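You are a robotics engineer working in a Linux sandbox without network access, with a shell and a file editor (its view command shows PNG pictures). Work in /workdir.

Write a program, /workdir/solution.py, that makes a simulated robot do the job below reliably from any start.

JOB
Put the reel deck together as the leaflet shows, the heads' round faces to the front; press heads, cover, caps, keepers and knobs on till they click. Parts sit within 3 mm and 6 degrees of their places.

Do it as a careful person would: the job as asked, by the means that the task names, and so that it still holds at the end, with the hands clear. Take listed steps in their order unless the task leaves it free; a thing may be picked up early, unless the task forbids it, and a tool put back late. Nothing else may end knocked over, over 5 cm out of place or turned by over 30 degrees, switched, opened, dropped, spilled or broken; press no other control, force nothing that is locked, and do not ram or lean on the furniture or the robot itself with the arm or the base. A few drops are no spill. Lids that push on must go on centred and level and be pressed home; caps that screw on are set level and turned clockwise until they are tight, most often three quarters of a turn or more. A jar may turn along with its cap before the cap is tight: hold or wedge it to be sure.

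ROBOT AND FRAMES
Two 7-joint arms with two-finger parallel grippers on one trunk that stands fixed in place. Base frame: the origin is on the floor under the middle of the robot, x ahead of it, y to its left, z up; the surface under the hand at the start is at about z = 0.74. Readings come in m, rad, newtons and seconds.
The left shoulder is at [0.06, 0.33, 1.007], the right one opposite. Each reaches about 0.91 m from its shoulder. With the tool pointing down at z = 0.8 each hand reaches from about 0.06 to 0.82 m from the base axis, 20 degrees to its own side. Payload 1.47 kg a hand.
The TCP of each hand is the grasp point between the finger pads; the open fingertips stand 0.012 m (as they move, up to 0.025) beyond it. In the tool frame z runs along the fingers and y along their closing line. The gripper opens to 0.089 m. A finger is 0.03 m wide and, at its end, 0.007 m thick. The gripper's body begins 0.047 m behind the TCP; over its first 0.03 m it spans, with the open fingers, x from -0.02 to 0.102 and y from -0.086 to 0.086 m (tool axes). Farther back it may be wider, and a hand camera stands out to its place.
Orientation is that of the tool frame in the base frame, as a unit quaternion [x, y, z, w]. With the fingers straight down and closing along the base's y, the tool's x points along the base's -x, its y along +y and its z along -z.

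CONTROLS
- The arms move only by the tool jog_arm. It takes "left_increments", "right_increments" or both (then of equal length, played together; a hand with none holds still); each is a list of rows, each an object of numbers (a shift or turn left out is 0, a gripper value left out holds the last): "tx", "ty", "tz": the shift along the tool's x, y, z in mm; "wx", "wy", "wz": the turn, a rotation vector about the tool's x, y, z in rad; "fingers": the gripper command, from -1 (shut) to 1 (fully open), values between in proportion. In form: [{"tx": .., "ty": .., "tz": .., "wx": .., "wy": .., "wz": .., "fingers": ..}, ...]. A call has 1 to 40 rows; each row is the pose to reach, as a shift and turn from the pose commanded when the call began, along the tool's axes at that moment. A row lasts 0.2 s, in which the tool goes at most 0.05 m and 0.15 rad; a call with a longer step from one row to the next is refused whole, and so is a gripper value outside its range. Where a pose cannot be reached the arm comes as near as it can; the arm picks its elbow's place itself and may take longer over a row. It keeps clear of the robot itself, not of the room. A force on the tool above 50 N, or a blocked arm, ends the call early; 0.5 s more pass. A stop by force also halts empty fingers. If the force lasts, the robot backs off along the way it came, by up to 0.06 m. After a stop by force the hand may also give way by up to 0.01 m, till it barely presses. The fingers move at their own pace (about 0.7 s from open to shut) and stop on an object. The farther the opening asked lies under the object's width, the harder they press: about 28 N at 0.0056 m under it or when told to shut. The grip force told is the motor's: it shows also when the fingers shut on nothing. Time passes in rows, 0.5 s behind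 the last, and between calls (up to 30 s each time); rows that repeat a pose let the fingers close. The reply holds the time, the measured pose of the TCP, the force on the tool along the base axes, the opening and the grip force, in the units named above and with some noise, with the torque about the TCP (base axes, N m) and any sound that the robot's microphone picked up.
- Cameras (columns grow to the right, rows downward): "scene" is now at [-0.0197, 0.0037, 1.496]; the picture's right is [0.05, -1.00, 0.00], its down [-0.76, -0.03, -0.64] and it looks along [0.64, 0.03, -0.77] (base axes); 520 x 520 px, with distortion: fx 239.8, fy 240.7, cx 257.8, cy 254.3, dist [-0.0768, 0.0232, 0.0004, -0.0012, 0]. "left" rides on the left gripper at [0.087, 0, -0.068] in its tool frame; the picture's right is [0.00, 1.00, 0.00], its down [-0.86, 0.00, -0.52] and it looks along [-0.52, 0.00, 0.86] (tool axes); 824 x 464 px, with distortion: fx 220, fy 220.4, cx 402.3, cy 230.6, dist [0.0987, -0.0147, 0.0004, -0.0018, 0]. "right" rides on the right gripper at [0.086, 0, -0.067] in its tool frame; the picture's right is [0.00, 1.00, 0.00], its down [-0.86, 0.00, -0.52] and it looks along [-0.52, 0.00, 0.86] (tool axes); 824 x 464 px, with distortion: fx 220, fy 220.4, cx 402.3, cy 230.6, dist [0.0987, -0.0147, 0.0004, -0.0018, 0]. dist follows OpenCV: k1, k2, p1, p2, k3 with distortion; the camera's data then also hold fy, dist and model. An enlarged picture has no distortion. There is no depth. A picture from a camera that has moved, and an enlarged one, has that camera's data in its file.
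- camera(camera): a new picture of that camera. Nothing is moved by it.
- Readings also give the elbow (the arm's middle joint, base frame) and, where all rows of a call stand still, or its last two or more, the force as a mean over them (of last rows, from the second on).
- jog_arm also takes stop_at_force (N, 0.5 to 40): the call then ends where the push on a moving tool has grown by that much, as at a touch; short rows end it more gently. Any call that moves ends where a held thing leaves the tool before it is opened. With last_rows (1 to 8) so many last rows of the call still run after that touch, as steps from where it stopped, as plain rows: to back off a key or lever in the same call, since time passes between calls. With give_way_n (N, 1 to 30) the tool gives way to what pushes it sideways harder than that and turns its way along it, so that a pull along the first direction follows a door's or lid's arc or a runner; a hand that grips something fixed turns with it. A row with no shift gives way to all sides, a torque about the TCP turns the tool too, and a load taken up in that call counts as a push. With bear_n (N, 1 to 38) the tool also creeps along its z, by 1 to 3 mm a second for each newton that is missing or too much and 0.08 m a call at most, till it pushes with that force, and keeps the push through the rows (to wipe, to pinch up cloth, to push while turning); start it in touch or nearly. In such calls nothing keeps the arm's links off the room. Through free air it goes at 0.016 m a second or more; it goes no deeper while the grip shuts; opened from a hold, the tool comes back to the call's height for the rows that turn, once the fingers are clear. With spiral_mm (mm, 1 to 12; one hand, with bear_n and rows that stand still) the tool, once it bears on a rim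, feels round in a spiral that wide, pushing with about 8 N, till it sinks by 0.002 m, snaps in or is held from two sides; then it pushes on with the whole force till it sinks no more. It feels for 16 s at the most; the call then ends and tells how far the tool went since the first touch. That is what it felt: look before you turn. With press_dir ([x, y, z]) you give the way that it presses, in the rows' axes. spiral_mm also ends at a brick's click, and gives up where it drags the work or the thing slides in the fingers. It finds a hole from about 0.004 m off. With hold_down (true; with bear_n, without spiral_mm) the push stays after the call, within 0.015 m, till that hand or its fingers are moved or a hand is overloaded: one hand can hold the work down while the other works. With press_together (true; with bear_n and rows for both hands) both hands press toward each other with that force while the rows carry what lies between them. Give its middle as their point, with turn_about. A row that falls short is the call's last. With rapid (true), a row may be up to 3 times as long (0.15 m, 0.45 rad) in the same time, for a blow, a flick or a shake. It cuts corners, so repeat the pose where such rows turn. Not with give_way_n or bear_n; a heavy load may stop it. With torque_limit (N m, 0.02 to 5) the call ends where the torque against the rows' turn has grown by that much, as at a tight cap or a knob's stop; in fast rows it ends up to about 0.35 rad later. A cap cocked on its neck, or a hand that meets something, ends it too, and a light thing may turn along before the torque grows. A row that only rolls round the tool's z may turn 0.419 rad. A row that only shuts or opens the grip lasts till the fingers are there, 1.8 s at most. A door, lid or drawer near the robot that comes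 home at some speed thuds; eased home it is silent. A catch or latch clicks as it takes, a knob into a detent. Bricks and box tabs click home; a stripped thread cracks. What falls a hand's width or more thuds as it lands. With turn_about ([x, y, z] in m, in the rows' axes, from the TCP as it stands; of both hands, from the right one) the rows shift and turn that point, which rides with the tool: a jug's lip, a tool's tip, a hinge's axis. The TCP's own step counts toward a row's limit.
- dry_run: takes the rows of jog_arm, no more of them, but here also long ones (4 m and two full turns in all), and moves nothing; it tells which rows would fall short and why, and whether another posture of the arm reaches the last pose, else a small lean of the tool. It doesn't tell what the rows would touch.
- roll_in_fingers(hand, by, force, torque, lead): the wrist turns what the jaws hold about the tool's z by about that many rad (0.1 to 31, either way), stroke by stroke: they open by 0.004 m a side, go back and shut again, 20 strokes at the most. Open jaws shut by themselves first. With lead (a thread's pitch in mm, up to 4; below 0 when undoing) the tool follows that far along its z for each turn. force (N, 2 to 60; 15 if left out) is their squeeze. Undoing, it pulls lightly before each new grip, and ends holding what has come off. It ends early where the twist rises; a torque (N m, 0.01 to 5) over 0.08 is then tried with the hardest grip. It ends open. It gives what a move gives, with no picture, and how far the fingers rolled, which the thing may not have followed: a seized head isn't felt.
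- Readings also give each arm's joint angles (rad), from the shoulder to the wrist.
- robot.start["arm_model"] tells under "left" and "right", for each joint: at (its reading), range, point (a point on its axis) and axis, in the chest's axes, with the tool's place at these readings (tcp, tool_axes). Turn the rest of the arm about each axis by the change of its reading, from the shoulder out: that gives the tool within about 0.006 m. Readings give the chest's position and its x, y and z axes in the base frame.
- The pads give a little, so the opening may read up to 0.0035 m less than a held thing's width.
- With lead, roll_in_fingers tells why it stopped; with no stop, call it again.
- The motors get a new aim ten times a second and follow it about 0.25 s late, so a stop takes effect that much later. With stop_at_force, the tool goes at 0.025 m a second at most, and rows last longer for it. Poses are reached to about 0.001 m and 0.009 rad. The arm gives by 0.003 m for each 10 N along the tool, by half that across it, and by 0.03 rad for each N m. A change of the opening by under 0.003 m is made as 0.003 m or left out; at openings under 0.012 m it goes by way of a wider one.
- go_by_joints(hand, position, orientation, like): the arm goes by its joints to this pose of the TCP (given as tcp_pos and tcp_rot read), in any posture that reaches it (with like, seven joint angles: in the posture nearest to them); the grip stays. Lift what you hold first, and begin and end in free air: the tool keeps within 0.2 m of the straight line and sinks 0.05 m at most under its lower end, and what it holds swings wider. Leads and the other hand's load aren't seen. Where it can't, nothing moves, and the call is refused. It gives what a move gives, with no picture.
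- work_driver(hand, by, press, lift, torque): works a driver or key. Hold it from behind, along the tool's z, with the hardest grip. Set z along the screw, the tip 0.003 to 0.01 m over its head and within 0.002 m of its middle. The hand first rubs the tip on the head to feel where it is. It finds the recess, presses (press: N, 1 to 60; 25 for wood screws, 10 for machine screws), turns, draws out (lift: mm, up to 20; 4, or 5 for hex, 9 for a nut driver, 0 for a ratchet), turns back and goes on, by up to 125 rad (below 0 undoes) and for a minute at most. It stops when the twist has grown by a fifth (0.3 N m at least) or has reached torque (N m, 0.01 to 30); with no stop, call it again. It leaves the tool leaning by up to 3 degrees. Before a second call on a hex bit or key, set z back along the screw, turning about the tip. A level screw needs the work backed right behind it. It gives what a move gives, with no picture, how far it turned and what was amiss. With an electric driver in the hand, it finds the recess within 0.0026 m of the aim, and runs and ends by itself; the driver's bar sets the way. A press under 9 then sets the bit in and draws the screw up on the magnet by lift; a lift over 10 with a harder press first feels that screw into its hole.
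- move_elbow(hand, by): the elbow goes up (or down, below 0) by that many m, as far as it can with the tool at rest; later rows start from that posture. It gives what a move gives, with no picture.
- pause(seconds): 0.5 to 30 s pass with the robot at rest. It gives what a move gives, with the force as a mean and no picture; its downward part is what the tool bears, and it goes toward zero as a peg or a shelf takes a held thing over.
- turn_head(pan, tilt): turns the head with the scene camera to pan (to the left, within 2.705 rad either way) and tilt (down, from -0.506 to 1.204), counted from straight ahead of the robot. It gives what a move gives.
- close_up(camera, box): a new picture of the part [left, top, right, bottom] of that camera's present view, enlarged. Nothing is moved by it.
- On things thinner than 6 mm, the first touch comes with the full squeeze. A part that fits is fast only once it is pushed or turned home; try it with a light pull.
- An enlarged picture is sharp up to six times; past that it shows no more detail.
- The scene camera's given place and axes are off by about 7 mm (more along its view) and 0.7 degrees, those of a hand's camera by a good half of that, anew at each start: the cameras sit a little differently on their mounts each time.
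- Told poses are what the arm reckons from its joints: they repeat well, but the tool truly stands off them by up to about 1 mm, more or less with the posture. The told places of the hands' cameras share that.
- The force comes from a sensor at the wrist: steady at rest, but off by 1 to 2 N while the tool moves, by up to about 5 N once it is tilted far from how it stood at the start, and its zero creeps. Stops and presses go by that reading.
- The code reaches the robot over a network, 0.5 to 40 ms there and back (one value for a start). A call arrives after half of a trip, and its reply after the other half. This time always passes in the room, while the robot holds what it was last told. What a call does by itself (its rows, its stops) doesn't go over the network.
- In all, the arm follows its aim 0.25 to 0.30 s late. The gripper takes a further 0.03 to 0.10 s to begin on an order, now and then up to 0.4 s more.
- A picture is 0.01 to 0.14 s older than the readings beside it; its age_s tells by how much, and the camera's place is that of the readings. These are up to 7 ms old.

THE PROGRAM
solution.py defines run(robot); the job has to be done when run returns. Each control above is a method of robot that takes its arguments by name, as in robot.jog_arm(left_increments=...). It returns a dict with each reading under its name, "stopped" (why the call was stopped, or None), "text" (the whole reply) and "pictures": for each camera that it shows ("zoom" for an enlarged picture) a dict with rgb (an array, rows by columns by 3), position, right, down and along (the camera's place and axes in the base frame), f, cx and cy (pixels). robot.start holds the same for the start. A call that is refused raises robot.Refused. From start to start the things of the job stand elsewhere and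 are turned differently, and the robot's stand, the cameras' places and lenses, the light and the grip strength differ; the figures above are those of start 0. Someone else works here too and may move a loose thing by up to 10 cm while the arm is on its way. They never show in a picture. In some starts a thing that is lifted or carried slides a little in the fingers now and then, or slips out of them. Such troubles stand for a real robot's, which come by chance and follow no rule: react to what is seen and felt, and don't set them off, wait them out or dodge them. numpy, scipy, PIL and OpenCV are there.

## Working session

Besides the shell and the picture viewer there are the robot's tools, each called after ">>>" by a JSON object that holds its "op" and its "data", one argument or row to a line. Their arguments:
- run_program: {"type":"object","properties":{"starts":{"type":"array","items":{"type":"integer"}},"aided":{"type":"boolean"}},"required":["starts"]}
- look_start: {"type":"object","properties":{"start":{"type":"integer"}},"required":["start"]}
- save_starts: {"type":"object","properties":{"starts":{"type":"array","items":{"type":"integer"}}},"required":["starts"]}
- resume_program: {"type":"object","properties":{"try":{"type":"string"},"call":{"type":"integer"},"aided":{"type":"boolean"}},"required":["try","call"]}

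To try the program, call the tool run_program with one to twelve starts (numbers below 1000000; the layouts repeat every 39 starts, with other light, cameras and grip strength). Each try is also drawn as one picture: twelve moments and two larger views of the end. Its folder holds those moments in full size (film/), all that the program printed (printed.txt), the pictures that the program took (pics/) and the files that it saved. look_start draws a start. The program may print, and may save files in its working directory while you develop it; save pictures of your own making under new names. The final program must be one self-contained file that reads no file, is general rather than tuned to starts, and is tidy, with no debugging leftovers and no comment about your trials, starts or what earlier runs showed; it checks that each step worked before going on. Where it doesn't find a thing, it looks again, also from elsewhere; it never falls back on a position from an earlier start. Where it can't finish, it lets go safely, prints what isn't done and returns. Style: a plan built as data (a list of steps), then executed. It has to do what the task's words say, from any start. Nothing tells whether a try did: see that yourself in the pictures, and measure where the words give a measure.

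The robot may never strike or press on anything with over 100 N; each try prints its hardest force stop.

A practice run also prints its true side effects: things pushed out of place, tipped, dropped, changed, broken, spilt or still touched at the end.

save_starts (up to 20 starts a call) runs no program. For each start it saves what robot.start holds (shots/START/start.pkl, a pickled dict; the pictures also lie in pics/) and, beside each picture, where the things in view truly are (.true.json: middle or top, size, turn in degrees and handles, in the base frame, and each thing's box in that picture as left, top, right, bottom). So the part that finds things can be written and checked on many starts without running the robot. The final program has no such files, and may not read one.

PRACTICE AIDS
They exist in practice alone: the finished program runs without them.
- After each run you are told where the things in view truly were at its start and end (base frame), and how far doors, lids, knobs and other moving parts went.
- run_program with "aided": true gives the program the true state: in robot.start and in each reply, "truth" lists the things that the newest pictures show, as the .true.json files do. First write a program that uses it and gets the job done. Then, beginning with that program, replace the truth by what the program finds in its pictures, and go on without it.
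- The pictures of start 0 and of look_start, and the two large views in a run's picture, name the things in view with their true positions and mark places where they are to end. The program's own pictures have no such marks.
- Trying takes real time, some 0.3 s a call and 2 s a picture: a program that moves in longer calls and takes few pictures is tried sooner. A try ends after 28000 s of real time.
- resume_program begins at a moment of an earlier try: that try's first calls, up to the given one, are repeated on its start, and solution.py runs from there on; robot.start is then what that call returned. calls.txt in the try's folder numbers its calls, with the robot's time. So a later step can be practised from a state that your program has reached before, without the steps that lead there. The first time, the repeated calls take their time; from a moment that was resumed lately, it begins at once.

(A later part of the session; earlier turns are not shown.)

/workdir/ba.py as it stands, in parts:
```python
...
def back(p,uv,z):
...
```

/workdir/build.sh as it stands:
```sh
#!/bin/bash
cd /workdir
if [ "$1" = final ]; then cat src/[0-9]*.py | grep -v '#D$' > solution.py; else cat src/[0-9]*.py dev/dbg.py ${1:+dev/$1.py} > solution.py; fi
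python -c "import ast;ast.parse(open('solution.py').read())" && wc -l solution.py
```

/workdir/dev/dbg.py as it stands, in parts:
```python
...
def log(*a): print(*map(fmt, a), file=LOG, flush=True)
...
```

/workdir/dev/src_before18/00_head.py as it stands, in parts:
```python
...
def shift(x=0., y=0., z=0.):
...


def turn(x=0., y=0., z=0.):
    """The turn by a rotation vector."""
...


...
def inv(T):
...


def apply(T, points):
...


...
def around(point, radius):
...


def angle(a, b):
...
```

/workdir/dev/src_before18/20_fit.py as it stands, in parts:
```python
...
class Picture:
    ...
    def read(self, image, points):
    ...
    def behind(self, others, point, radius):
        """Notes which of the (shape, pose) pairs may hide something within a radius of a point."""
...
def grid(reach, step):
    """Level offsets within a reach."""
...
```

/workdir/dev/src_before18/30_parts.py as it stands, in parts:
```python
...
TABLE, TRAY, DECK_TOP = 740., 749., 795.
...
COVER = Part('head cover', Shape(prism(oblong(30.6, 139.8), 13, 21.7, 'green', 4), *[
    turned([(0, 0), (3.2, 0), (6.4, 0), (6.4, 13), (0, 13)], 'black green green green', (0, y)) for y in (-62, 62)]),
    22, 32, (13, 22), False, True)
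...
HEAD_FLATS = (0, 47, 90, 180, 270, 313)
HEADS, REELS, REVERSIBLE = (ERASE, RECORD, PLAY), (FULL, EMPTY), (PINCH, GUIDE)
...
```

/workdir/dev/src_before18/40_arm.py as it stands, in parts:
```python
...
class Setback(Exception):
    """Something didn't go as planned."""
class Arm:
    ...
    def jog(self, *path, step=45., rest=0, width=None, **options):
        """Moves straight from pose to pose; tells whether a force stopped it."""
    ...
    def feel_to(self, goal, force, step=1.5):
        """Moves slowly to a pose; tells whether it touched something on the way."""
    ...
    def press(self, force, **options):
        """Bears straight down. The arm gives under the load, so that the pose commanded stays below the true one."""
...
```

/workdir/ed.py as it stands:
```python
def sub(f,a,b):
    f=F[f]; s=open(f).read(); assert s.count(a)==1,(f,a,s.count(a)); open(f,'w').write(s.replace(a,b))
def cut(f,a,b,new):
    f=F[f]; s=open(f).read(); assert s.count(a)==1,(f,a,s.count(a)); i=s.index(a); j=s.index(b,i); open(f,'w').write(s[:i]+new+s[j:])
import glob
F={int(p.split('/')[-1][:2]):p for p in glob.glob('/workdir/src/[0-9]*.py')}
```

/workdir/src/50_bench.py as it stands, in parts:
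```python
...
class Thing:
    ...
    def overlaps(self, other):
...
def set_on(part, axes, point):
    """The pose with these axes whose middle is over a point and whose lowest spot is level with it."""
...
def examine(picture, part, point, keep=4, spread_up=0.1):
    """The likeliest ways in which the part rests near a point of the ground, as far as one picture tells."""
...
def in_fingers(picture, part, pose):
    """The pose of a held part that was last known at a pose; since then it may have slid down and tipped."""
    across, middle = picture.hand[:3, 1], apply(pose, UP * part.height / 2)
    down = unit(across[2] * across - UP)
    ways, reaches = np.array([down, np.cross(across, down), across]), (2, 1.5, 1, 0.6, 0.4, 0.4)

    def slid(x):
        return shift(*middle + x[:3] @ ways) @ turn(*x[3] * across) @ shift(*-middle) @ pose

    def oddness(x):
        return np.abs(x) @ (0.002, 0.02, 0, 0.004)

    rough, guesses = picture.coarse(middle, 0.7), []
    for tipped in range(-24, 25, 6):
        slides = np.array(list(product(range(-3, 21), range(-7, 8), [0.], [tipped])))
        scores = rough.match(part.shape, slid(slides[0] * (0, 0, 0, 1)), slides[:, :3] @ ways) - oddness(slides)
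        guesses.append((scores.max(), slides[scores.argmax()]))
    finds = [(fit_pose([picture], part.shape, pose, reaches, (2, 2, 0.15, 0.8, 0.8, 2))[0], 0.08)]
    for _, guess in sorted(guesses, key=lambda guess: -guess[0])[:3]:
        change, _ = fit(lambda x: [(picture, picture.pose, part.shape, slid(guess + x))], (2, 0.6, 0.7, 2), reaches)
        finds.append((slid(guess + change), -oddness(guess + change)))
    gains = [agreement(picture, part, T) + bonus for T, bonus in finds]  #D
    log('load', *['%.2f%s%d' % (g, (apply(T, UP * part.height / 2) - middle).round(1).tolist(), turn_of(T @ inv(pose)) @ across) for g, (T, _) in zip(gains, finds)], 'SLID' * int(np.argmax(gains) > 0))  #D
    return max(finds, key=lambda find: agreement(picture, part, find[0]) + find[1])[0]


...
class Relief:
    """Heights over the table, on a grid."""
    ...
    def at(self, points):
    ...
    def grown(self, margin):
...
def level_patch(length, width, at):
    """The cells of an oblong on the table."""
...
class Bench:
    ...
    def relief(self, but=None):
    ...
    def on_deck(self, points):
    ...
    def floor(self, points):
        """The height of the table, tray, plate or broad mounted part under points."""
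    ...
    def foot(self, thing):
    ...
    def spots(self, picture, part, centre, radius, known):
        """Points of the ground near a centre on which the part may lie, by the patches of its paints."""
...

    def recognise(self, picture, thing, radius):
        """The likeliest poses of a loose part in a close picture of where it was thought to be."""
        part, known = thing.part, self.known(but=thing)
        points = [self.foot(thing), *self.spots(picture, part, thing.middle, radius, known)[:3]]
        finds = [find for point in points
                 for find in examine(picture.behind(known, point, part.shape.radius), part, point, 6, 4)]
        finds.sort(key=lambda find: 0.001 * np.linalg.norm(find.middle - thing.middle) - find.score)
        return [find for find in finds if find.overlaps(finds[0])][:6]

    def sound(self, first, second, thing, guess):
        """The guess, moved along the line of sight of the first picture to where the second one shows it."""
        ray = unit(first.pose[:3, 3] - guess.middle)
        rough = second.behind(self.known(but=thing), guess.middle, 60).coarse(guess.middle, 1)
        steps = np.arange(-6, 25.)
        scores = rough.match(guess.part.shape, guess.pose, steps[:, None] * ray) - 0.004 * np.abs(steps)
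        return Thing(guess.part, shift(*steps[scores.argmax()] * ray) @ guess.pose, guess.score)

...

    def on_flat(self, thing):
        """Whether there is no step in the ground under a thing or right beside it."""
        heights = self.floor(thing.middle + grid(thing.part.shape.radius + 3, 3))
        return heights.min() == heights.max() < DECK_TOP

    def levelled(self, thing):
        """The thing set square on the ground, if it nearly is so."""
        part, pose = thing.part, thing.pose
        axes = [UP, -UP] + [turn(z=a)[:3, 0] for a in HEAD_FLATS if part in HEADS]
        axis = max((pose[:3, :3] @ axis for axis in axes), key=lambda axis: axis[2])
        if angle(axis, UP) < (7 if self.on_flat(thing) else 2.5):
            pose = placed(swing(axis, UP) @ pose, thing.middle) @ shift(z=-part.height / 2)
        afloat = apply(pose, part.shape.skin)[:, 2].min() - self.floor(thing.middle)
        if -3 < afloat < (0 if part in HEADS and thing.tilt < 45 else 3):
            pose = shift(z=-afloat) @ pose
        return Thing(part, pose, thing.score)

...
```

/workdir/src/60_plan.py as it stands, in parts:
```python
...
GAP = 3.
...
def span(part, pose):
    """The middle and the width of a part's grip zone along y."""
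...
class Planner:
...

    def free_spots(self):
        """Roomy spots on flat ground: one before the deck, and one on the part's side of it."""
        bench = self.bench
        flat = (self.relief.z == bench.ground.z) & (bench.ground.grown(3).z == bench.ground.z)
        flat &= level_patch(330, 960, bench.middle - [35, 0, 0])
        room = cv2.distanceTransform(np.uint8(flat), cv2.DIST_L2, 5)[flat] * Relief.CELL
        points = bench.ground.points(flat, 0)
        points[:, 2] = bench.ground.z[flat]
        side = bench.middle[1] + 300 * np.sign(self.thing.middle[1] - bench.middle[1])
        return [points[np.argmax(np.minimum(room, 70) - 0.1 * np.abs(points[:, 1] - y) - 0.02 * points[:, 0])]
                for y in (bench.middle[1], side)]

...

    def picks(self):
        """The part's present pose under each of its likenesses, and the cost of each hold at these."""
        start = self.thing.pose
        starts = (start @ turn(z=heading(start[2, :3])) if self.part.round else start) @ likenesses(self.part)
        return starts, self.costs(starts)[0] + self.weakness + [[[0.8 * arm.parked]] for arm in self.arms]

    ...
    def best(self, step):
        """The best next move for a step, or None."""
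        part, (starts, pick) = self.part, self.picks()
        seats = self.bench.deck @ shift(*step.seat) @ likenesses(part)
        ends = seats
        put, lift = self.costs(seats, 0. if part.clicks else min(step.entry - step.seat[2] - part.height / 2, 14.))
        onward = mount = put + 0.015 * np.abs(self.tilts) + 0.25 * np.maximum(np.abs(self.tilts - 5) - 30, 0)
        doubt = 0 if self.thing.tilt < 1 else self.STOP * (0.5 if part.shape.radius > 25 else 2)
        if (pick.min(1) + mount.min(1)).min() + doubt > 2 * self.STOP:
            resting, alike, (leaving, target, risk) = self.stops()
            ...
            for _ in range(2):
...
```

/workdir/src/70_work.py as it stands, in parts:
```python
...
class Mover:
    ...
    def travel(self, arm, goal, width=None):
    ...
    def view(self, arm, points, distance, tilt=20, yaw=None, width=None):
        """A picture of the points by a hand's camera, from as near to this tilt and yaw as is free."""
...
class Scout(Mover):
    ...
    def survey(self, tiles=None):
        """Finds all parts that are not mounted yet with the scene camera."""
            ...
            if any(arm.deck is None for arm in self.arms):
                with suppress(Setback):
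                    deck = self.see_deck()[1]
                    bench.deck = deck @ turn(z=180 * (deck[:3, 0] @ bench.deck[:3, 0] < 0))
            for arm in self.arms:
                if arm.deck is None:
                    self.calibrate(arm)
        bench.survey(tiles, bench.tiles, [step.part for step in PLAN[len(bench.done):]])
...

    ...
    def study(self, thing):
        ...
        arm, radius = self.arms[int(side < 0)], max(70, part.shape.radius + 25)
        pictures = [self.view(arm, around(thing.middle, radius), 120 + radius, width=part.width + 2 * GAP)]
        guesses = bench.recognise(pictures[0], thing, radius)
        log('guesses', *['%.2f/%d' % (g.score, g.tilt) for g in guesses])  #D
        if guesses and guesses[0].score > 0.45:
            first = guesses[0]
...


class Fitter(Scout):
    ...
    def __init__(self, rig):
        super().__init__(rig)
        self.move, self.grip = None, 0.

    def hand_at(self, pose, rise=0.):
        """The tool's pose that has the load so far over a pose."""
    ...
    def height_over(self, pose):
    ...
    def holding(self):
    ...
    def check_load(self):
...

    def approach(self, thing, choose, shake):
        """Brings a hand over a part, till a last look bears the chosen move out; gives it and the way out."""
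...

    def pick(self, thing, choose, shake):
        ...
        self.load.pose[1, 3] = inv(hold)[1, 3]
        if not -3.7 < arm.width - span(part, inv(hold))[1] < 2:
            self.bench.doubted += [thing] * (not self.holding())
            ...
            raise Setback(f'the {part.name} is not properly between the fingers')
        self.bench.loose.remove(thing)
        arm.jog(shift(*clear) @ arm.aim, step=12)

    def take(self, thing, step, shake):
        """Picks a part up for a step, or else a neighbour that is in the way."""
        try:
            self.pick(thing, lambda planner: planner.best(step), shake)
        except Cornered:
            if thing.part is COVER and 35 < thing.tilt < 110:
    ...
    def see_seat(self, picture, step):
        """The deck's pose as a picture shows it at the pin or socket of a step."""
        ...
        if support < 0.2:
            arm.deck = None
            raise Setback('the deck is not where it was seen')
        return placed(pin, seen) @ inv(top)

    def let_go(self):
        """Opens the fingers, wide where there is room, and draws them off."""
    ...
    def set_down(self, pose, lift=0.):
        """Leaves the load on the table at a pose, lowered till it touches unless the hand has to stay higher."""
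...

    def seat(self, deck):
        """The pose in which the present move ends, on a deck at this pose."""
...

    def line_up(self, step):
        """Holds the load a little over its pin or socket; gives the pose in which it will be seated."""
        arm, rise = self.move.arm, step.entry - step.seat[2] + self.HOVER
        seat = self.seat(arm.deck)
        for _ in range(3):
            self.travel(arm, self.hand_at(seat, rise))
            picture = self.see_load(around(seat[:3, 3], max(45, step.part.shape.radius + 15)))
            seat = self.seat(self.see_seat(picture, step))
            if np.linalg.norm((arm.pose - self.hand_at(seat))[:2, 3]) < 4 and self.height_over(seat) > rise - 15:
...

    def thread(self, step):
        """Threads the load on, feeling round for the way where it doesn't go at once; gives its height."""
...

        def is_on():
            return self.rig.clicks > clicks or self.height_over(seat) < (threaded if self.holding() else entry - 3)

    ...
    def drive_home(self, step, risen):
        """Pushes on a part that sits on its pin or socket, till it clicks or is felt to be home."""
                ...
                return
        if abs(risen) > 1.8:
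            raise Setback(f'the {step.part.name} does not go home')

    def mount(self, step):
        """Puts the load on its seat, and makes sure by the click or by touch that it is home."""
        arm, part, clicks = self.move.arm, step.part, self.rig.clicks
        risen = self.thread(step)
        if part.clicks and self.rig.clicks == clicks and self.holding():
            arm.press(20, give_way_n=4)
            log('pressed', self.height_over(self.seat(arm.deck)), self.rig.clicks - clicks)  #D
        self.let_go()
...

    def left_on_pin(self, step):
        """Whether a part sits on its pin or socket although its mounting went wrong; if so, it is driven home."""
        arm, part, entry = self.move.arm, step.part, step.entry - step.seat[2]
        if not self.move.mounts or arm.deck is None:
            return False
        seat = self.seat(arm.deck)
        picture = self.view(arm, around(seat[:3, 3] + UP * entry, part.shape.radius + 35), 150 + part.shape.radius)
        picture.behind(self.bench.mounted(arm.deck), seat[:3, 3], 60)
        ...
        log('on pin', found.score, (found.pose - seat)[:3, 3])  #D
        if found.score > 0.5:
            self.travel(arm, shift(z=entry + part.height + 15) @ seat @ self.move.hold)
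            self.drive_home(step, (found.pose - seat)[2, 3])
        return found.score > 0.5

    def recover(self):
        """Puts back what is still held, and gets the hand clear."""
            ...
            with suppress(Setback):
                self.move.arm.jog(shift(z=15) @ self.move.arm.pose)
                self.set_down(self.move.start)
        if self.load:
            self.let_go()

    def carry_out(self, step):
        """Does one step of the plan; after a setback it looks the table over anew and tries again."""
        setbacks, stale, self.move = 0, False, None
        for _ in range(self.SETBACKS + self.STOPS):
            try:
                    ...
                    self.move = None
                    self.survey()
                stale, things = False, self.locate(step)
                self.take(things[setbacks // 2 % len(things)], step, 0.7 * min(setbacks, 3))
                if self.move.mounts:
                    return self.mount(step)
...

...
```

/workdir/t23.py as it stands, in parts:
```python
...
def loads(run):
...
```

```bash
cd /workdir && cp -r src dev/src_before19 && cat > e19.py <<'EOF'
exec(open('ed.py').read())
# on_flat by footprint
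cut(50,'    def on_flat(self, thing):','    def levelled(self, thing):','''    def on_flat(self, thing):
        """Whether there is no step in the ground under a thing's foot or right beside it."""
        skin = apply(thing.pose, thing.part.shape.skin)
        heights = self.floor(skin[skin[:, 2] < skin[:, 2].min() + 11, None] + grid(4, 4))
        return heights.min() == heights.max() < DECK_TOP

''')
sub(50,"    for tipped in range(-24, 25, 6):\n","    for tipped in np.arange(-4, 5) * min(6, 150 / part.shape.radius):\n")
# stops
cut(60,'    def free_spots(self):','    def picks(self):','''    def room(self):
        """For each spot of flat and free ground, how far it is to the nearest step, thing or table edge."""
        bench = self.bench
        flat = (self.relief.z == bench.ground.z) & (bench.ground.grown(3).z == bench.ground.z)
        flat &= level_patch(330, 960, bench.middle - [35, 0, 0])
        return Relief(cv2.distanceTransform(np.uint8(flat), cv2.DIST_L2, 5) * Relief.CELL)

    def free_spots(self, room):
        """Roomy spots on flat ground: one before the deck, and one on the part's side of it."""
        middle, flat = self.bench.middle[1], room.z > 0
        points = room.points(flat, 0)
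        points[:, 2] = self.bench.ground.z[flat]
        return [points[np.argmax(np.minimum(room.z[flat], 70) - 0.1 * np.abs(points[:, 1] - y) - 0.02 * points[:, 0])]
                for y in (middle, middle + 300 * np.sign(self.thing.middle[1] - middle))]

    def stops(self):
        """Poses in which the part may rest at a stop, which of them are alike, and the ways to leave it in each."""
        part, room, resting, leaving = self.part, self.room(), [], []
        ways, fallen = [np.eye(4)], part in HEADS and self.thing.tilt > 45
        if part.round or fallen:
            ways += [turn(y=90), turn(y=-90)]
        if fallen and abs(self.thing.pose[2, 1]) > 0.42:
            flat = min(HEAD_FLATS, key=lambda a: angle(turn(z=-a)[:3, 0], self.thing.pose[2, :3]))
            ways.append(turn(y=-90) @ turn(z=flat))
        for spot, way, a in product(self.free_spots(room), ways, range(0, 360, 30)):
            pose = set_on(part, turn(z=a) @ way, spot)
            risk = part.round and way[2, 2] < 0.5 and spot[2] < TRAY
            if room.at(apply(pose, part.shape.skin)).min() < 3:
                risk = np.inf
            for short in (0, 10, -10, 20, -20) if part.round and part.width < 30 else (0,):
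                end = set_on(part, turn(z=a) @ turn(y=short) @ way, spot)
                leaving.append((end, len(resting), risk + 0.04 * abs(short)))
            resting.append(pose)
        resting = np.array(resting)
        keys = np.rint(np.c_[resting[:, :3, 3], resting[:, :3, 2] * 20, resting[:, :3, 0] * 20 * (not part.round)])
        return resting, np.unique(keys, axis=0, return_inverse=True)[1].ravel(), tuple(map(np.array, zip(*leaving)))

''')
sub(60,"self.STOP * (0.5 if part.shape.radius > 25 else 2)","self.STOP * (0.5 if part.round and part.width > 30 else 2)")
# study
cut(70,"        pictures = [self.view(arm, around(thing.middle, radius), 120 + radius, width=part.width + 2 * GAP)]","        if guesses and guesses[0].score > 0.45:",'''        aim = thing
        for _ in range(2):
            pictures = [self.view(arm, around(aim.middle, radius), 120 + radius, width=part.width + 2 * GAP)]
            guesses = [guess for guess in bench.recognise(pictures[0], thing, aim, radius) if guess.score > 0.45]
            log('guesses', *['%.2f/%d' % (g.score, g.tilt) for g in guesses])  #D
            if not guesses or np.linalg.norm(guesses[0].middle - aim.middle) < radius - part.shape.radius - 5:
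                break
            aim = guesses[0]
''')
sub(70,"        if guesses and guesses[0].score > 0.45:","        if guesses:")
cut(50,'    def recognise(self, picture, thing, radius):','    def sound(self','''    def recognise(self, picture, thing, guess, radius):
        """The likeliest poses of a loose part in a close picture of where it is guessed to be."""
        part, known = thing.part, self.known(but=thing)
        points = [self.foot(guess), *self.spots(picture, part, guess.middle, radius, known)[:3]]
        finds = [find for point in points
                 for find in examine(picture.behind(known, point, part.shape.radius), part, point, 6, 4)]
        finds.sort(key=lambda find: 0.001 * np.linalg.norm(find.middle - guess.middle) - find.score)
        return [find for find in finds if find.overlaps(finds[0])][:6]

''')
# pick
sub(70,"        self.move, self.grip = None, 0.\n","        self.move, self.grip, self.spot = None, 0., None\n")
sub(70,"span(part, inv(hold))[1] < 2:","span(part, inv(hold))[1] < (3.4 if part is COVER else 2):")
sub(70,'''        self.bench.loose.remove(thing)
        arm.jog(shift(*clear) @ arm.aim, step=12)
''','''        self.bench.loose.remove(thing)
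        if not self.bench.on_deck(thing.middle):
            arm.jog(shift(*clear) @ arm.aim, step=12)
        elif self.sticks(clear[2]):
            self.bench.doubted.append(thing)
            self.let_go()
            raise Setback(f'the {part.name} does not come off the deck')
''')
sub(70,'''    def approach(self, thing, choose, shake):''','''    def sticks(self, rise):
        """Draws the load up with care; tells whether something held it back."""
        arm = self.move.arm
        arm.jog(shift(z=0.5) @ arm.pose)
        return arm.feel_to(shift(z=rise) @ arm.aim, 6, step=2)

    def is_caught(self):
        """Whether the load is held from both sides, as it is on a pin or in a socket."""
        arm, middle = self.move.arm, self.move.arm.aim
        for side in (1, -1):
            met = arm.feel_to(middle @ shift(y=4.5 * side), 4, step=0.75)
            arm.jog(middle)
            if not met:
                return False
        return True

    def approach(self, thing, choose, shake):''')
cut(70,'    def seat(self, deck):','    def line_up(self','')
sub(70,"        seat = self.seat(arm.deck)\n        for _ in range(3):","        seat = arm.deck @ self.spot\n        for _ in range(3):")
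sub(70,"seat = self.seat(self.see_seat(picture, step))","seat = self.see_seat(picture, step) @ self.spot")
cut(70,"        def is_on():\n","        arm.deck = None\n        raise Setback(f'the {part.name} does not go on')",'''        def is_deep():
            return self.height_over(seat) < (threaded if self.holding() else entry - 3)

        for spiral in self.SPIRALS:
            seat = self.line_up(step)
            if not arm.feel_to(self.hand_at(seat, entry + 4), 4, step=3):
                arm.feel_to(self.hand_at(seat, low), 4)
            log('foot', arm.pose[:3, 3] - self.hand_at(seat)[:3, 3])  #D
            if self.holding() and self.rig.clicks == clicks and not is_deep():
                arm.press(18 if part.clicks else 10, spiral_mm=spiral)
                log('spiralled', arm.pose[:3, 3] - self.hand_at(seat)[:3, 3])  #D
            true_to_line = np.linalg.norm((arm.pose - self.hand_at(seat))[:2, 3]) < spiral + 2
            if self.rig.clicks > clicks or is_deep() and true_to_line and part is not COVER:
                return self.height_over(seat)
            self.check_load()
            if self.is_caught() or self.sticks(max(entry + self.HOVER - self.height_over(seat), 10)):
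                log('caught')  #D
                return self.height_over(seat)
''')
sub(70,'''        if abs(risen) > 1.8:
            raise Setback''','''        if abs(risen) > 1.8:
            self.move.arm.deck = None
            raise Setback''')
sub(70,'''        arm, part, clicks = self.move.arm, step.part, self.rig.clicks
        risen = self.thread(step)''','''        arm, part, clicks = self.move.arm, step.part, self.rig.clicks
        self.spot = inv(self.bench.deck) @ self.move.end
        risen = self.thread(step)''')
sub(70,"self.height_over(self.seat(arm.deck))","self.height_over(arm.deck @ self.spot)")
sub(70,'''        if not self.move.mounts or arm.deck is None:
            return False
        seat = self.seat(arm.deck)
''','''        seat, self.spot = arm.deck @ self.spot, None
''')
sub(70,'''            self.travel(arm, shift(z=entry + part.height + 15) @ seat @ self.move.hold)
''','''            self.bench.loose = [thing for thing in self.bench.loose if not thing.overlaps(found)]
            self.travel(arm, shift(z=entry + part.height + 15) @ seat @ self.move.hold)
''')
sub(70,'''                self.move.arm.jog(shift(z=15) @ self.move.arm.pose)
                self.set_down(self.move.start)
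''','''                if not self.sticks(20):
                    self.set_down(self.move.start)
''')
sub(70,"        setbacks, stale, self.move = 0, False, None\n","        setbacks, stale, self.spot = 0, False, None\n")
sub(70,'''                    with suppress(Setback):
                        if self.move and self.left_on_pin(step):
                            return
                    self.move = None
                    self.survey()
''','''                    self.survey()
                    if self.spot is not None and self.left_on_pin(step):
                        return
''')
EOF
python e19.py && ./build.sh && cat off.py | head -60 && cat t13.py t15.py
```

```text
1899 solution.py
import glob,pickle,json,sys
exec(''.join(open(f).read() for f in sorted(glob.glob('/workdir/src/[0-9]*.py'))))
np.set_printoptions(precision=2,suppress=True,linewidth=170)
def told(p):
    T=np.eye(4); T[:3,:3]=Rotation.from_matrix(np.c_[p['right'],p['down'],p['along']]).as_matrix(); T[:3,3]=np.array(p['position'])*1000; return T
def corr(x): return shift(*x[:3])@turn(*x[3:6])
def pic(p,x=np.zeros(6)):
    q=Picture(np.ascontiguousarray(p['rgb']),p['f'],(p['cx'],p['cy']),told(p)@corr(x)); q.told=told(p); q.raw=p; return q
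def loadj(d):
    out=[]
    for f in sorted(glob.glob(d+'/pics/*_zoom.json')):
        p=json.load(open(f)); p['rgb']=cv2.imread(f[:-4]+'png')[:,:,::-1]; out.append(p)
    return out
def draw(p,items,s=1,gain=1.3,col=(0,255,0),crop=None):
    im=cv2.resize(np.clip(p.rgb*gain,0,255).astype(np.uint8),None,fx=s,fy=s,interpolation=cv2.INTER_CUBIC if s>=1 else cv2.INTER_AREA)
    for sh,T in items:
        i,uv,n=p.outline(sh,T)
        for u in (uv+.5)*s-.5: cv2.circle(im,tuple(np.round(u*8).astype(int)),7,col,-1,cv2.LINE_AA,3)
    if crop is not None:
        c,w,h=crop; u=(p.project(c)*s); im=cv2.getRectSubPix(im,(w,h),(float(round(u[0]))+.5*(w%2==0),float(round(u[1]))+.5*(h%2==0)))
    return im[::-1,::-1]
def sheet(ims,cols,name='v/a.png'):
    h=max(i.shape[0] for i in ims); w=max(i.shape[1] for i in ims); M=np.zeros((h*((len(ims)+cols-1)//cols),w*cols,3),np.uint8)
    for k,i in enumerate(ims): M[k//cols*h:k//cols*h+i.shape[0],k%cols*w:k%cols*w+i.shape[1]]=i
    cv2.imwrite(name,M[:,:,::-1])
def dimfit(build,d,free,groups,reaches,gsig,vsig=(.3,.3,.3,.12,.12,.12),dsig=3.):
    """groups: list of [pose, pictures]; refines dims, group poses and per-view camera offsets"""
    d=dict(d); views=[(gi,p) for gi,(T,ps) in enumerate(groups) for p in ps]
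    base=[p.pose.copy() for _,p in views]; T0=[g[0] for g in groups]
    nd,ng,nv=len(free),len(groups),len(views); d0=np.array([d[k] for k in free],float)+1e-3
    x=np.zeros(nd+6*ng+6*nv); sig=np.r_[[dsig]*nd,np.tile(gsig,ng),np.tile(vsig,nv)]
    for reach in reaches:
        for k,v in zip(free,d0+x[:nd]): d[k]=v
        S=build(d); dP=[]
        for k in free:
            for e in (1e-4,-1e-4):
                S2=build(dict(d,**{k:d[k]+e}))
                if len(S2.point)==len(S.point): break
            dP.append((S2.point-S.point)/e)
        Js,Ms,Ws=[],[],[]
        for vi,(gi,p) in enumerate(views):
            a,b=nd+6*gi,nd+6*ng+6*vi
            T=moved(T0[gi],x[a:a+6]); p.pose=moved(base[vi],x[b:b+6]); groups[gi][0]=T
            i,uv,n=p.outline(S,T)
            if len(i)<5: continue
            sc=p.f/np.linalg.norm(apply(T,S.point[i]).mean(0)-p.pose[:3,3])
            off,cl=p.nearest_edges(uv,n,max(1.5,reach*sc)); goal=uv+off[:,None]*n
            f=lambda P,T,C:((p.pixels(apply(inv(C)@T,P))-goal)*n).sum(1)/sc
            m=f(S.point[i],T,p.pose); J=np.zeros((len(i),len(x)),np.float32)
            for k in range(nd): J[:,k]=(f(S.point[i]+.01*dP[k][i],T,p.pose)-m)/.01
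            for k,e in enumerate(np.eye(6)*.01):
                J[:,a+k]=(f(S.point[i],moved(T,e),p.pose)-m)/.01; J[:,b+k]=(f(S.point[i],T,moved(p.pose,e))-m)/.01
            Js.append(J);Ms.append(m);Ws.append(cl)
        J,m,cl=np.concatenate(Js).astype(float),np.concatenate(Ms),np.concatenate(Ws); st=np.zeros(len(x))
        for wd in (.7*reach,.4*reach,.3*reach):
            w=cl/(1+((m+J@st)/wd)**2)**2/(3*wd)**2
            st=-np.linalg.solve(J.T@(w[:,None]*J)+np.diag(sig**-2.),J.T@(w*m)+x/sig**2)
        x=x+st
    print('support',np.mean(cl*np.exp(-((m+J@st)/reach)**2)).round(3),{k:round(float(d[k]),2) for k in free})
    return d,x[nd+6*ng:].reshape(-1,6)
exec(open('off.py').read())
import time
def desc(T): return '(%d,%d,%d y%d t%d)'%(*T[:3,3],heading(T[:,0]),np.degrees(np.arcsin(T[2,0])))
C=pickle.load(open('cal10.pkl','rb'))
for s in map(int,sys.argv[1:]):
    B=bench(s,C[s]['left'][1]); rig=Rig(FakeRobot(s)); line=[]; t00=time.time()
    for f in B.loose:
        if f.tilt<6 or f.tilt>174: f.pose=placed(swing(f.pose[:3,2],UP*np.sign(f.pose[2,2]))@f.pose,f.pose[:3,3])
    for st in PLAN:
        seat=apply(B.deck,st.seat); f=min((f for f in B.loose if f.part is st.part),key=lambda f:np.linalg.norm(f.middle-seat))
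        for k in range(4):
            t0=time.time(); m=Planner(B,rig.arms,f).best(st)
            if m is None: print(s,st.part.name,'NONE',f.tilt,f.middle); break
            txt='%s %s tilt %d: %s %s -> %s lift %.1f cost %.1f %.1fs'%(s,st.part.name,f.tilt,m.arm.side,desc(m.start@m.hold),desc(m.end@m.hold),m.lift,0,time.time()-t0)
            if not m.mounts or k or len(sys.argv)==2: print(txt,'' if m.mounts else 'STOP lean %d'%angle(m.end[:3,2],UP))
            else: pass
            if m.mounts: break
            ax=m.end[:3,2]; r=UP if ax[2]>.7 else unit(ax*[1,1,0]); mid=Thing(f.part,m.end).middle
            f.pose=set_on(f.part,swing(ax,r)@m.end,np.r_[mid[:2],B.floor(mid)])
        B.loose.remove(f); B.done.append(st)
    print(s,'costs',' '.join(line),'%.0fs'%(time.time()-t00))
exec(open('off.py').read())
C=pickle.load(open('cal10.pkl','rb'))
def show(B,f,name='v/a.png',R=70):
    z=B.relief(but=f).z; c=B.ground.cells(f.middle); n=int(R/1.5)
    a=z[c[0]-n:c[0]+n,c[1]-n:c[1]+n]; im=cv2.applyColorMap(np.uint8(np.clip((a-740)*6,0,255)),cv2.COLORMAP_JET); im=cv2.resize(im,None,fx=6,fy=6,interpolation=0)
    for p in apply(f.pose,f.part.shape.point): u=((p[:2]-B.ground.CORNER)/1.5+.5-c+n)*6; cv2.circle(im,(int(u[1]),int(u[0])),1,(255,255,255),-1)
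    return im[::-1,::-1,::-1]
def load(f):
    deck,g,r,mid,leaf,nd,L,i=pickle.load(open(f,'rb')); B=Bench(deck); B.ground.z=cv2.imdecode(g,0)+np.float32(700); B.rails.z=cv2.imdecode(r,0)+np.float32(700); B.middle,B.leaflet,B.done=mid,leaf,PLAN[:nd]
    B.loose=[Thing(BY[n],T,s) for n,T,s in L]; return B,B.loose[i]
if __name__=='__main__':
    B=bench(20,C[20]['left'][1]); f=[t for t in B.loose if t.part is ERASE][0]; print(f.pose); sheet([show(B,f)],1)
```

```bash
cd /workdir && cat > e19b.py <<'EOF'
exec(open('ed.py').read())
sub(70,"        seat, self.spot = arm.deck @ self.spot, None\n","        seat = arm.deck @ self.spot\n")
cut(70,"        if found.score > 0.5:\n            self.bench.loose","    def recover(self):",'''        if found.score < 0.5:
            self.spot = None
            return False
        self.bench.loose = [thing for thing in self.bench.loose if not thing.overlaps(found)]
        self.travel(arm, shift(z=entry + part.height + 15) @ seat @ self.move.hold)
        self.drive_home(step, (found.pose - seat)[2, 3])
        return True

''')
EOF
python e19b.py && ./build.sh && sed -n 60,100p off.py && cat > t24.py <<'EOF'
exec(open('t23.py').read().split("if __name__")[0])
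for run in sys.argv[2:]:
    for d,step,q,T in loads(run):
        if step.part.name!=sys.argv[1].replace('_',' '): continue
        out=[]
        def log(*a): out.extend(a)
        in_fingers(q,step.part,T)
        foot=[l for l in d['after'] if l.startswith(('foot','spiralled'))][:2]
        print(run,*out[1:],*foot)
EOF
python t24.py head_cover 017_start2 017_start23 017_start4 017_start9 018_start2 018_start12 018_start13 018_start23 2>&1 | cut -c1-230 & python t13.py 13 0 2>&1 | tail -30; wait
```

```text
1901 solution.py
    return d,x[nd+6*ng:].reshape(-1,6)
STARTS=[1,2,4,5,9,12,13,15,17,20,22,23]
def data(s):
    D=pickle.load(open(f'/workdir/runs/010_start{s}/data.pkl','rb')); V=[]
    for v in D['views']:
        p=Picture(cv2.imdecode(v['png'],1),v['f'],v['centre'],v['told'].copy()); p.__dict__.update({k:v[k] for k in v if k not in('png','centre')})
        if v['hand'] is not None: p.own=[(fingers(v['width']),v['hand'])]; p.hidden_by=list(p.own)
        V.append(p)
    return V,D['things']
def caldata(s):
    V,th=data(s); C=pickle.load(open('/workdir/cal10.pkl','rb'))[s]
    for p in V:
        if p.side: p.pose=p.told@C[p.side][0]; p.white=np.float32(C[p.side][2])
        else: p.pose=p.told@C['scene']; p.white=np.float32(C['scene_white'])
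    D=C['left'][1]; P=[V[0]]+V[3:7]; F=C['scene']
    x,sup=fit(lambda x:[(p,p.told@F@corr(x),DECK,D) for p in P],[5,5,8,1,1,1],[4,3,2,1.5,1,1])
    for p in V[:9]: p.pose=p.told@F@corr(x)
    return V,th,D
BY={k.name:k for k in KIT}
def bench(s,deck):
    B=Bench(deck); B.ground.z,B.rails.z,B.middle,B.leaflet,L=pickle.load(open(f'/workdir/v/bench{s}.pkl','rb'))
    B.loose=[Thing(BY[n],T,sc) for n,T,sc in L]; return B
class FakeRobot:
    def __init__(self,s): self.start=pickle.load(open(f'/workdir/shots/{s}/start.pkl','rb'))
017_start4 0.18[0.2, 0.1, 0.0]0 0.10[0.2, -0.2, 3.2]0 0.08[0.2, -0.1, 1.3]4 0.09[0.2, -0.1, 3.3]-1  foot [0.3, -0.04, 11.41] spiralled [-1.8, -0.64, -0.29]
017_start4 0.18[-0.2, 0.1, -0.0]0 0.10[-0.1, 0.1, -0.8]0 0.08[0.0, -0.0, 3.2]3 0.09[-0.1, 0.1, -0.8]2  foot [0.3, -0.04, 11.41] spiralled [-1.8, -0.64, -0.29]
017_start9 0.16[-0.7, 0.1, 0.0]0 0.07[-0.2, -0.1, 0.7]0 0.07[-0.2, -0.1, 0.6]1 0.07[-0.0, 0.0, 1.1]-1  foot [-0.27, -0.04, -0.28]
018_start2 0.61[-0.6, 0.1, 0.0]0 0.48[-0.3, -0.0, -4.9]3 0.52[-0.3, -0.0, -1.9]6 0.43[0.1, -0.0, -6.9]2  foot [0.63, 0.46, 9.41] spiralled [3.23, 2.66, 8.51]
018_start2 0.65[0.0, 0.0, 0.0]0 0.56[-0.1, 0.0, -3.8]4 0.55[-0.1, -0.0, -2.3]5 0.49[0.5, 0.0, -2.6]0  foot [0.55, 0.41, 8.52] spiralled [-7.25, -2.99, 7.82]
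018_start2 0.66[0.0, -0.0, 0.0]0 0.58[-0.1, -0.0, -3.5]4 0.57[-0.0, 0.0, 0.3]0 0.55[0.0, -0.0, -2.9]2  foot [0.58, 0.34, 8.42] spiralled [-8.72, -4.46, 7.42]
018_start2 0.87[0.6, 0.0, 0.0]0 0.77[0.5, 0.1, -0.5]0 0.67[0.2, -0.1, -0.1]1 0.79[0.6, -0.0, 0.5]-1  foot [0.9, -0.27, -0.09]
018_start12 0.72[-1.2, -0.5, -0.0]0 0.60[-0.4, -0.2, 2.4]5 0.63[-0.5, 1.2, -4.5]0 0.53[-0.2, 2.0, -4.0]-1  foot [0.51, 0.15, 14.79] spiralled [-1.39, -2.65, 1.49]
018_start13 0.74[-0.3, 0.1, 0.0]0 0.79[-0.6, -0.0, -1.8]3 0.72[-0.0, -0.2, -3.4]2 0.64[0.1, 1.1, -6.3]0 SLID foot [-0.15, -0.79, 14.61] spiralled [2.05, -0.09, 7.01]
018_start13 0.60[0.4, 0.6, 0.0]0 0.67[-0.2, -0.1, -5.2]8 0.61[-0.3, 1.0, -4.4]6 0.60[-0.6, -0.0, -6.6]4 SLID
018_start13 0.75[0.4, 0.1, 0.0]0 0.65[0.4, 0.1, -0.5]0 0.61[0.6, 0.1, 0.6]-2 0.62[0.5, 0.1, 2.4]-3  foot [0.42, 0.35, 12.35] spiralled [4.22, -5.05, 5.75]
018_start13 0.75[-0.4, 0.5, 0.0]0 0.73[-0.4, -0.4, 0.7]0 0.73[-0.4, -0.4, 0.7]0 0.57[-0.1, 0.1, 1.9]-1  foot [0.09, -0.05, -1.2]
018_start23 0.66[0.3, 0.5, -0.0]0 0.74[-0.1, 0.3, -4.1]0 0.65[-0.3, 0.4, -4.9]-1 0.73[0.0, -0.1, -4.2]1 SLID foot [0.28, 0.71, 9.32] spiralled [0.78, 0.81, -0.08]
13 erase head tilt 90: right (577,-484,780 y46 t59) -> (539,-399,788 y0 t-29) lift 0.0 cost 0.0 11.7s STOP lean 0
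13 erase head tilt 0: right (517,-399,784 y0 t0) -> (602,-64,831 y89 t0) lift 0.0 cost 0.0 0.4s 
13 record head tilt 92: right (604,-288,783 y-91 t2) -> (482,-97,775 y-60 t0) lift 0.0 cost 0.0 10.3s STOP lean 90
13 record head tilt 90: right (475,-85,771 y119 t-30) -> (461,-100,771 y0 t59) lift 0.0 cost 0.0 10.0s STOP lean 0
13 record head tilt 0: right (484,-100,775 y-90 t0) -> (602,-100,831 y-90 t0) lift 0.0 cost 0.0 0.3s 
13 reel keeper tilt 180: right (417,-374,769 y-47 t59) -> (668,-400,780 y0 t-9) lift 0.0 cost 0.0 6.7s STOP lean 110
13 reel keeper tilt 90: right (641,-400,777 y0 t60) -> (666,-400,779 y0 t-9) lift 0.0 cost 0.0 5.9s STOP lean 19
13 reel keeper tilt 0: right (654,-400,775 y-74 t0) -> (702,-176,859 y-60 t0) lift 0.0 cost 0.0 0.9s 
13 black knob tilt 26: left (643,361,771 y91 t-26) -> (488,-100,766 y180 t0) lift 0.0 cost 0.0 6.2s STOP lean 0
13 black knob tilt 0: right (484,-100,766 y165 t0) -> (569,-229,825 y-120 t0) lift 0.0 cost 0.0 0.7s 
13 costs  67s
Traceback (most recent call last):
  File "/workdir/t13.py", line 6, in <module>
    B=bench(s,C[s]['left'][1]); rig=Rig(FakeRobot(s)); line=[]; t00=time.time()
              ~^^^
KeyError: 0
```

>>> {"op": "run_program", "data": {
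  "starts": [13,1,15,20],
  "aided": true
}}

```text
start 13: the program ran to its end; ended at 1133 s after 672 calls; force stops 0; side effects: none; picture: runs/019_start13/film.png
truly, at the start (base frame, m): reel deck middle [0.66, -0.101, 0.792], turned -90.0 degrees; reel platter middle [0.851, 0.218, 0.746], turned 86.0 degrees; full reel middle [0.7, 0.265, 0.76], turned -90.0 degrees; guide roller middle [0.609, 0.098, 0.756], turned -167.0 degrees; reel platter middle [0.698, -0.313, 0.755], turned -171.0 degrees; empty reel middle [0.715, -0.442, 0.76], turned 97.0 degrees; guide roller middle [0.603, 0.144, 0.756], turned -30.0 degrees; pinch roller middle [0.5, 0.198, 0.756], turned -19.0 degrees; reel keeper middle [0.537, 0.286, 0.758], turned 89.0 degrees; black knob middle [0.64, 0.357, 0.754], turned 105.0 degrees; reel keeper middle [0.428, -0.385, 0.75], turned -31.0 degrees; black knob middle [0.583, 0.324, 0.758], turned 145.0 degrees; roller cap middle [0.569, 0.092, 0.755], turned -104.0 degrees; roller cap middle [0.501, 0.341, 0.755], turned -88.0 degrees; roller cap middle [0.497, 0.087, 0.755], turned -105.0 degrees; erase head middle [0.601, -0.47, 0.758], turned -49.0 degrees
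truly, at the end (base frame, m): reel deck middle [0.66, -0.101, 0.792], turned -90.0 degrees; reel platter middle [0.702, -0.026, 0.803], turned 77.0 degrees; full reel middle [0.702, -0.025, 0.82], turned -113.0 degrees; guide roller middle [0.615, -0.224, 0.814], turned -115.0 degrees; reel platter middle [0.702, -0.175, 0.803], turned -175.0 degrees; empty reel middle [0.702, -0.175, 0.82], turned 98.0 degrees; guide roller middle [0.615, 0.024, 0.814], turned -113.0 degrees; pinch roller middle [0.577, -0.189, 0.814], turned 18.0 degrees; reel keeper middle [0.702, -0.026, 0.843], turned -158.0 degrees; black knob middle [0.57, -0.229, 0.807], turned 25.0 degrees; reel keeper middle [0.702, -0.176, 0.843], turned -114.0 degrees; black knob middle [0.57, 0.024, 0.807], turned 17.0 degrees; roller cap middle [0.577, -0.188, 0.828], turned -141.0 degrees; roller cap middle [0.615, -0.224, 0.828], turned 103.0 degrees; roller cap middle [0.615, 0.024, 0.828], turned 158.0 degrees; erase head middle [0.602, -0.064, 0.81], turned -90.0 degrees
The reel deck is put together.

start 1: the program ran to its end; ended at 915 s after 557 calls; force stops 0; side effects: none; picture: runs/019_start1/film.png
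truly, at the start (base frame, m): reel deck middle [0.609, 0.109, 0.792], turned -95.0 degrees; reel platter middle [0.813, 0.348, 0.746], turned 160.0 degrees; full reel middle [0.65, 0.465, 0.76], turned -90.0 degrees; guide roller middle [0.55, 0.537, 0.756], turned -166.0 degrees; reel platter middle [0.693, -0.111, 0.755], turned -45.0 degrees; empty reel middle [0.65, -0.265, 0.76], turned -90.0 degrees; guide roller middle [0.46, 0.516, 0.756], turned 96.0 degrees; pinch roller middle [0.581, 0.369, 0.756], turned -133.0 degrees; reel keeper middle [0.495, 0.445, 0.758], turned -159.0 degrees; black knob middle [0.505, 0.557, 0.754], turned -27.0 degrees; reel keeper middle [0.412, -0.173, 0.758], turned 28.0 degrees; black knob middle [0.548, 0.481, 0.758], turned -145.0 degrees; roller cap middle [0.502, 0.325, 0.755], turned -145.0 degrees; roller cap middle [0.539, 0.431, 0.755], turned 171.0 degrees; roller cap middle [0.44, 0.324, 0.755], turned 66.0 degrees; erase head middle [0.53, -0.245, 0.765], turned -90.0 degrees
truly, at the end (base frame, m): reel deck middle [0.609, 0.109, 0.792], turned -95.0 degrees; reel platter middle [0.657, 0.18, 0.803], turned -4.0 degrees; full reel middle [0.658, 0.179, 0.82], turned 25.0 degrees; guide roller middle [0.575, 0.236, 0.814], turned -56.0 degrees; reel platter middle [0.644, 0.03, 0.803], turned -14.0 degrees; empty reel middle [0.644, 0.03, 0.82], turned -73.0 degrees; guide roller middle [0.553, -0.011, 0.814], turned -160.0 degrees; pinch roller middle [0.518, 0.028, 0.814], turned -168.0 degrees; reel keeper middle [0.657, 0.18, 0.843], turned -30.0 degrees; black knob middle [0.508, -0.012, 0.807], turned -67.0 degrees; reel keeper middle [0.644, 0.03, 0.843], turned -63.0 degrees; black knob middle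 [0.53, 0.24, 0.807], turned -24.0 degrees; roller cap middle [0.519, 0.028, 0.828], turned -110.0 degrees; roller cap middle [0.553, -0.011, 0.828], turned 154.0 degrees; roller cap middle [0.575, 0.236, 0.828], turned 60.0 degrees; erase head middle [0.554, 0.149, 0.81], turned -95.0 degrees
The reel deck is put together.

start 15: the program ran to its end; ended at 905 s after 554 calls; force stops 0; side effects: none; picture: runs/019_start15/film.png
truly, at the start (base frame, m): reel deck middle [0.71, -0.047, 0.792], turned -93.0 degrees; reel platter middle [0.79, 0.164, 0.755], turned 47.0 degrees; full reel middle [0.781, 0.339, 0.76], turned 130.0 degrees; guide roller middle [0.66, 0.185, 0.756], turned 124.0 degrees; reel platter middle [0.747, -0.264, 0.755], turned 133.0 degrees; empty reel middle [0.739, -0.417, 0.76], turned -92.0 degrees; guide roller middle [0.605, 0.404, 0.751], turned 61.0 degrees; pinch roller middle [0.563, 0.305, 0.756], turned 6.0 degrees; reel keeper middle [0.6, 0.209, 0.758], turned -125.0 degrees; black knob middle [0.601, 0.165, 0.758], turned 112.0 degrees; reel keeper middle [0.6, -0.469, 0.758], turned 103.0 degrees; black knob middle [0.571, 0.355, 0.758], turned 144.0 degrees; roller cap middle [0.711, 0.156, 0.755], turned -80.0 degrees; roller cap middle [0.656, 0.246, 0.755], turned -142.0 degrees; roller cap middle [0.597, 0.254, 0.755], turned -85.0 degrees; erase head middle [0.623, -0.367, 0.758], turned -86.0 degrees
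truly, at the end (base frame, m): reel deck middle [0.71, -0.047, 0.792], turned -93.0 degrees; reel platter middle [0.756, 0.026, 0.803], turned 56.0 degrees; full reel middle [0.756, 0.026, 0.82], turned 110.0 degrees; guide roller middle [0.672, 0.08, 0.814], turned 171.0 degrees; reel platter middle [0.747, -0.124, 0.803], turned 146.0 degrees; empty reel middle [0.747, -0.124, 0.82], turned -129.0 degrees; guide roller middle [0.658, -0.168, 0.814], turned 120.0 degrees; pinch roller middle [0.622, -0.129, 0.814], turned -146.0 degrees; reel keeper middle [0.756, 0.026, 0.843], turned 25.0 degrees; black knob middle [0.628, 0.083, 0.807], turned -30.0 degrees; reel keeper middle [0.748, -0.124, 0.843], turned 135.0 degrees; black knob middle [0.613, -0.17, 0.807], turned -110.0 degrees; roller cap middle [0.622, -0.13, 0.828], turned -127.0 degrees; roller cap middle [0.672, 0.08, 0.828], turned -156.0 degrees; roller cap middle [0.658, -0.168, 0.828], turned 27.0 degrees; head cover middle [0.652, -0.043, 0.824], turned 87.0 degrees
The reel deck is put together.

start 20: the program ran to its end; ended at 1028 s after 679 calls; force stops 0; side effects: none; picture: runs/019_start20/film.png
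truly, at the start (base frame, m): reel deck middle [0.655, -0.004, 0.792], turned -87.0 degrees; reel platter middle [0.749, 0.224, 0.755], turned 15.0 degrees; full reel middle [0.691, 0.365, 0.76], turned -90.0 degrees; guide roller middle [0.6, 0.376, 0.756], turned 14.0 degrees; reel platter middle [0.735, -0.23, 0.755], turned -90.0 degrees; empty reel middle [0.7, -0.365, 0.76], turned -90.0 degrees; guide roller middle [0.596, 0.311, 0.756], turned -41.0 degrees; pinch roller middle [0.492, 0.197, 0.756], turned -8.0 degrees; reel keeper middle [0.644, 0.261, 0.758], turned 130.0 degrees; black knob middle [0.502, 0.341, 0.758], turned -31.0 degrees; reel keeper middle [0.64, -0.458, 0.753], turned -96.0 degrees; black knob middle [0.557, 0.39, 0.758], turned 73.0 degrees; roller cap middle [0.525, 0.277, 0.755], turned -107.0 degrees; roller cap middle [0.569, 0.445, 0.755], turned -123.0 degrees; roller cap middle [0.668, 0.48, 0.746], turned -100.0 degrees; erase head middle [0.595, -0.37, 0.758], turned 141.0 degrees
truly, at the end (base frame, m): reel deck middle [0.655, -0.004, 0.792], turned -87.0 degrees; reel platter middle [0.749, 0.224, 0.755], turned 15.0 degrees; full reel middle [0.691, 0.365, 0.76], turned -90.0 degrees; guide roller middle [0.616, -0.13, 0.814], turned -22.0 degrees; reel platter middle [0.735, -0.23, 0.755], turned -90.0 degrees; empty reel middle [0.7, -0.365, 0.76], turned -90.0 degrees; guide roller middle [0.605, 0.118, 0.814], turned 25.0 degrees; pinch roller middle [0.576, -0.096, 0.814], turned 177.0 degrees; reel keeper middle [0.644, 0.261, 0.758], turned 130.0 degrees; black knob middle [0.502, 0.341, 0.758], turned -31.0 degrees; reel keeper middle [0.64, -0.458, 0.753], turned -97.0 degrees; black knob middle [0.557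, 0.39, 0.758], turned 73.0 degrees; roller cap middle [0.576, -0.096, 0.828], turned -58.0 degrees; roller cap middle [0.633, 0.012, 0.802], turned 102.0 degrees; roller cap middle [0.605, 0.117, 0.828], turned -79.0 degrees; erase head middle [0.596, 0.029, 0.81], turned -88.0 degrees
Stopped: there is no way to take the roller cap to its place. Not mounted: roller cap, reel platter, reel platter, full reel, empty reel, reel keeper, reel keeper, black knob, black knob.
```

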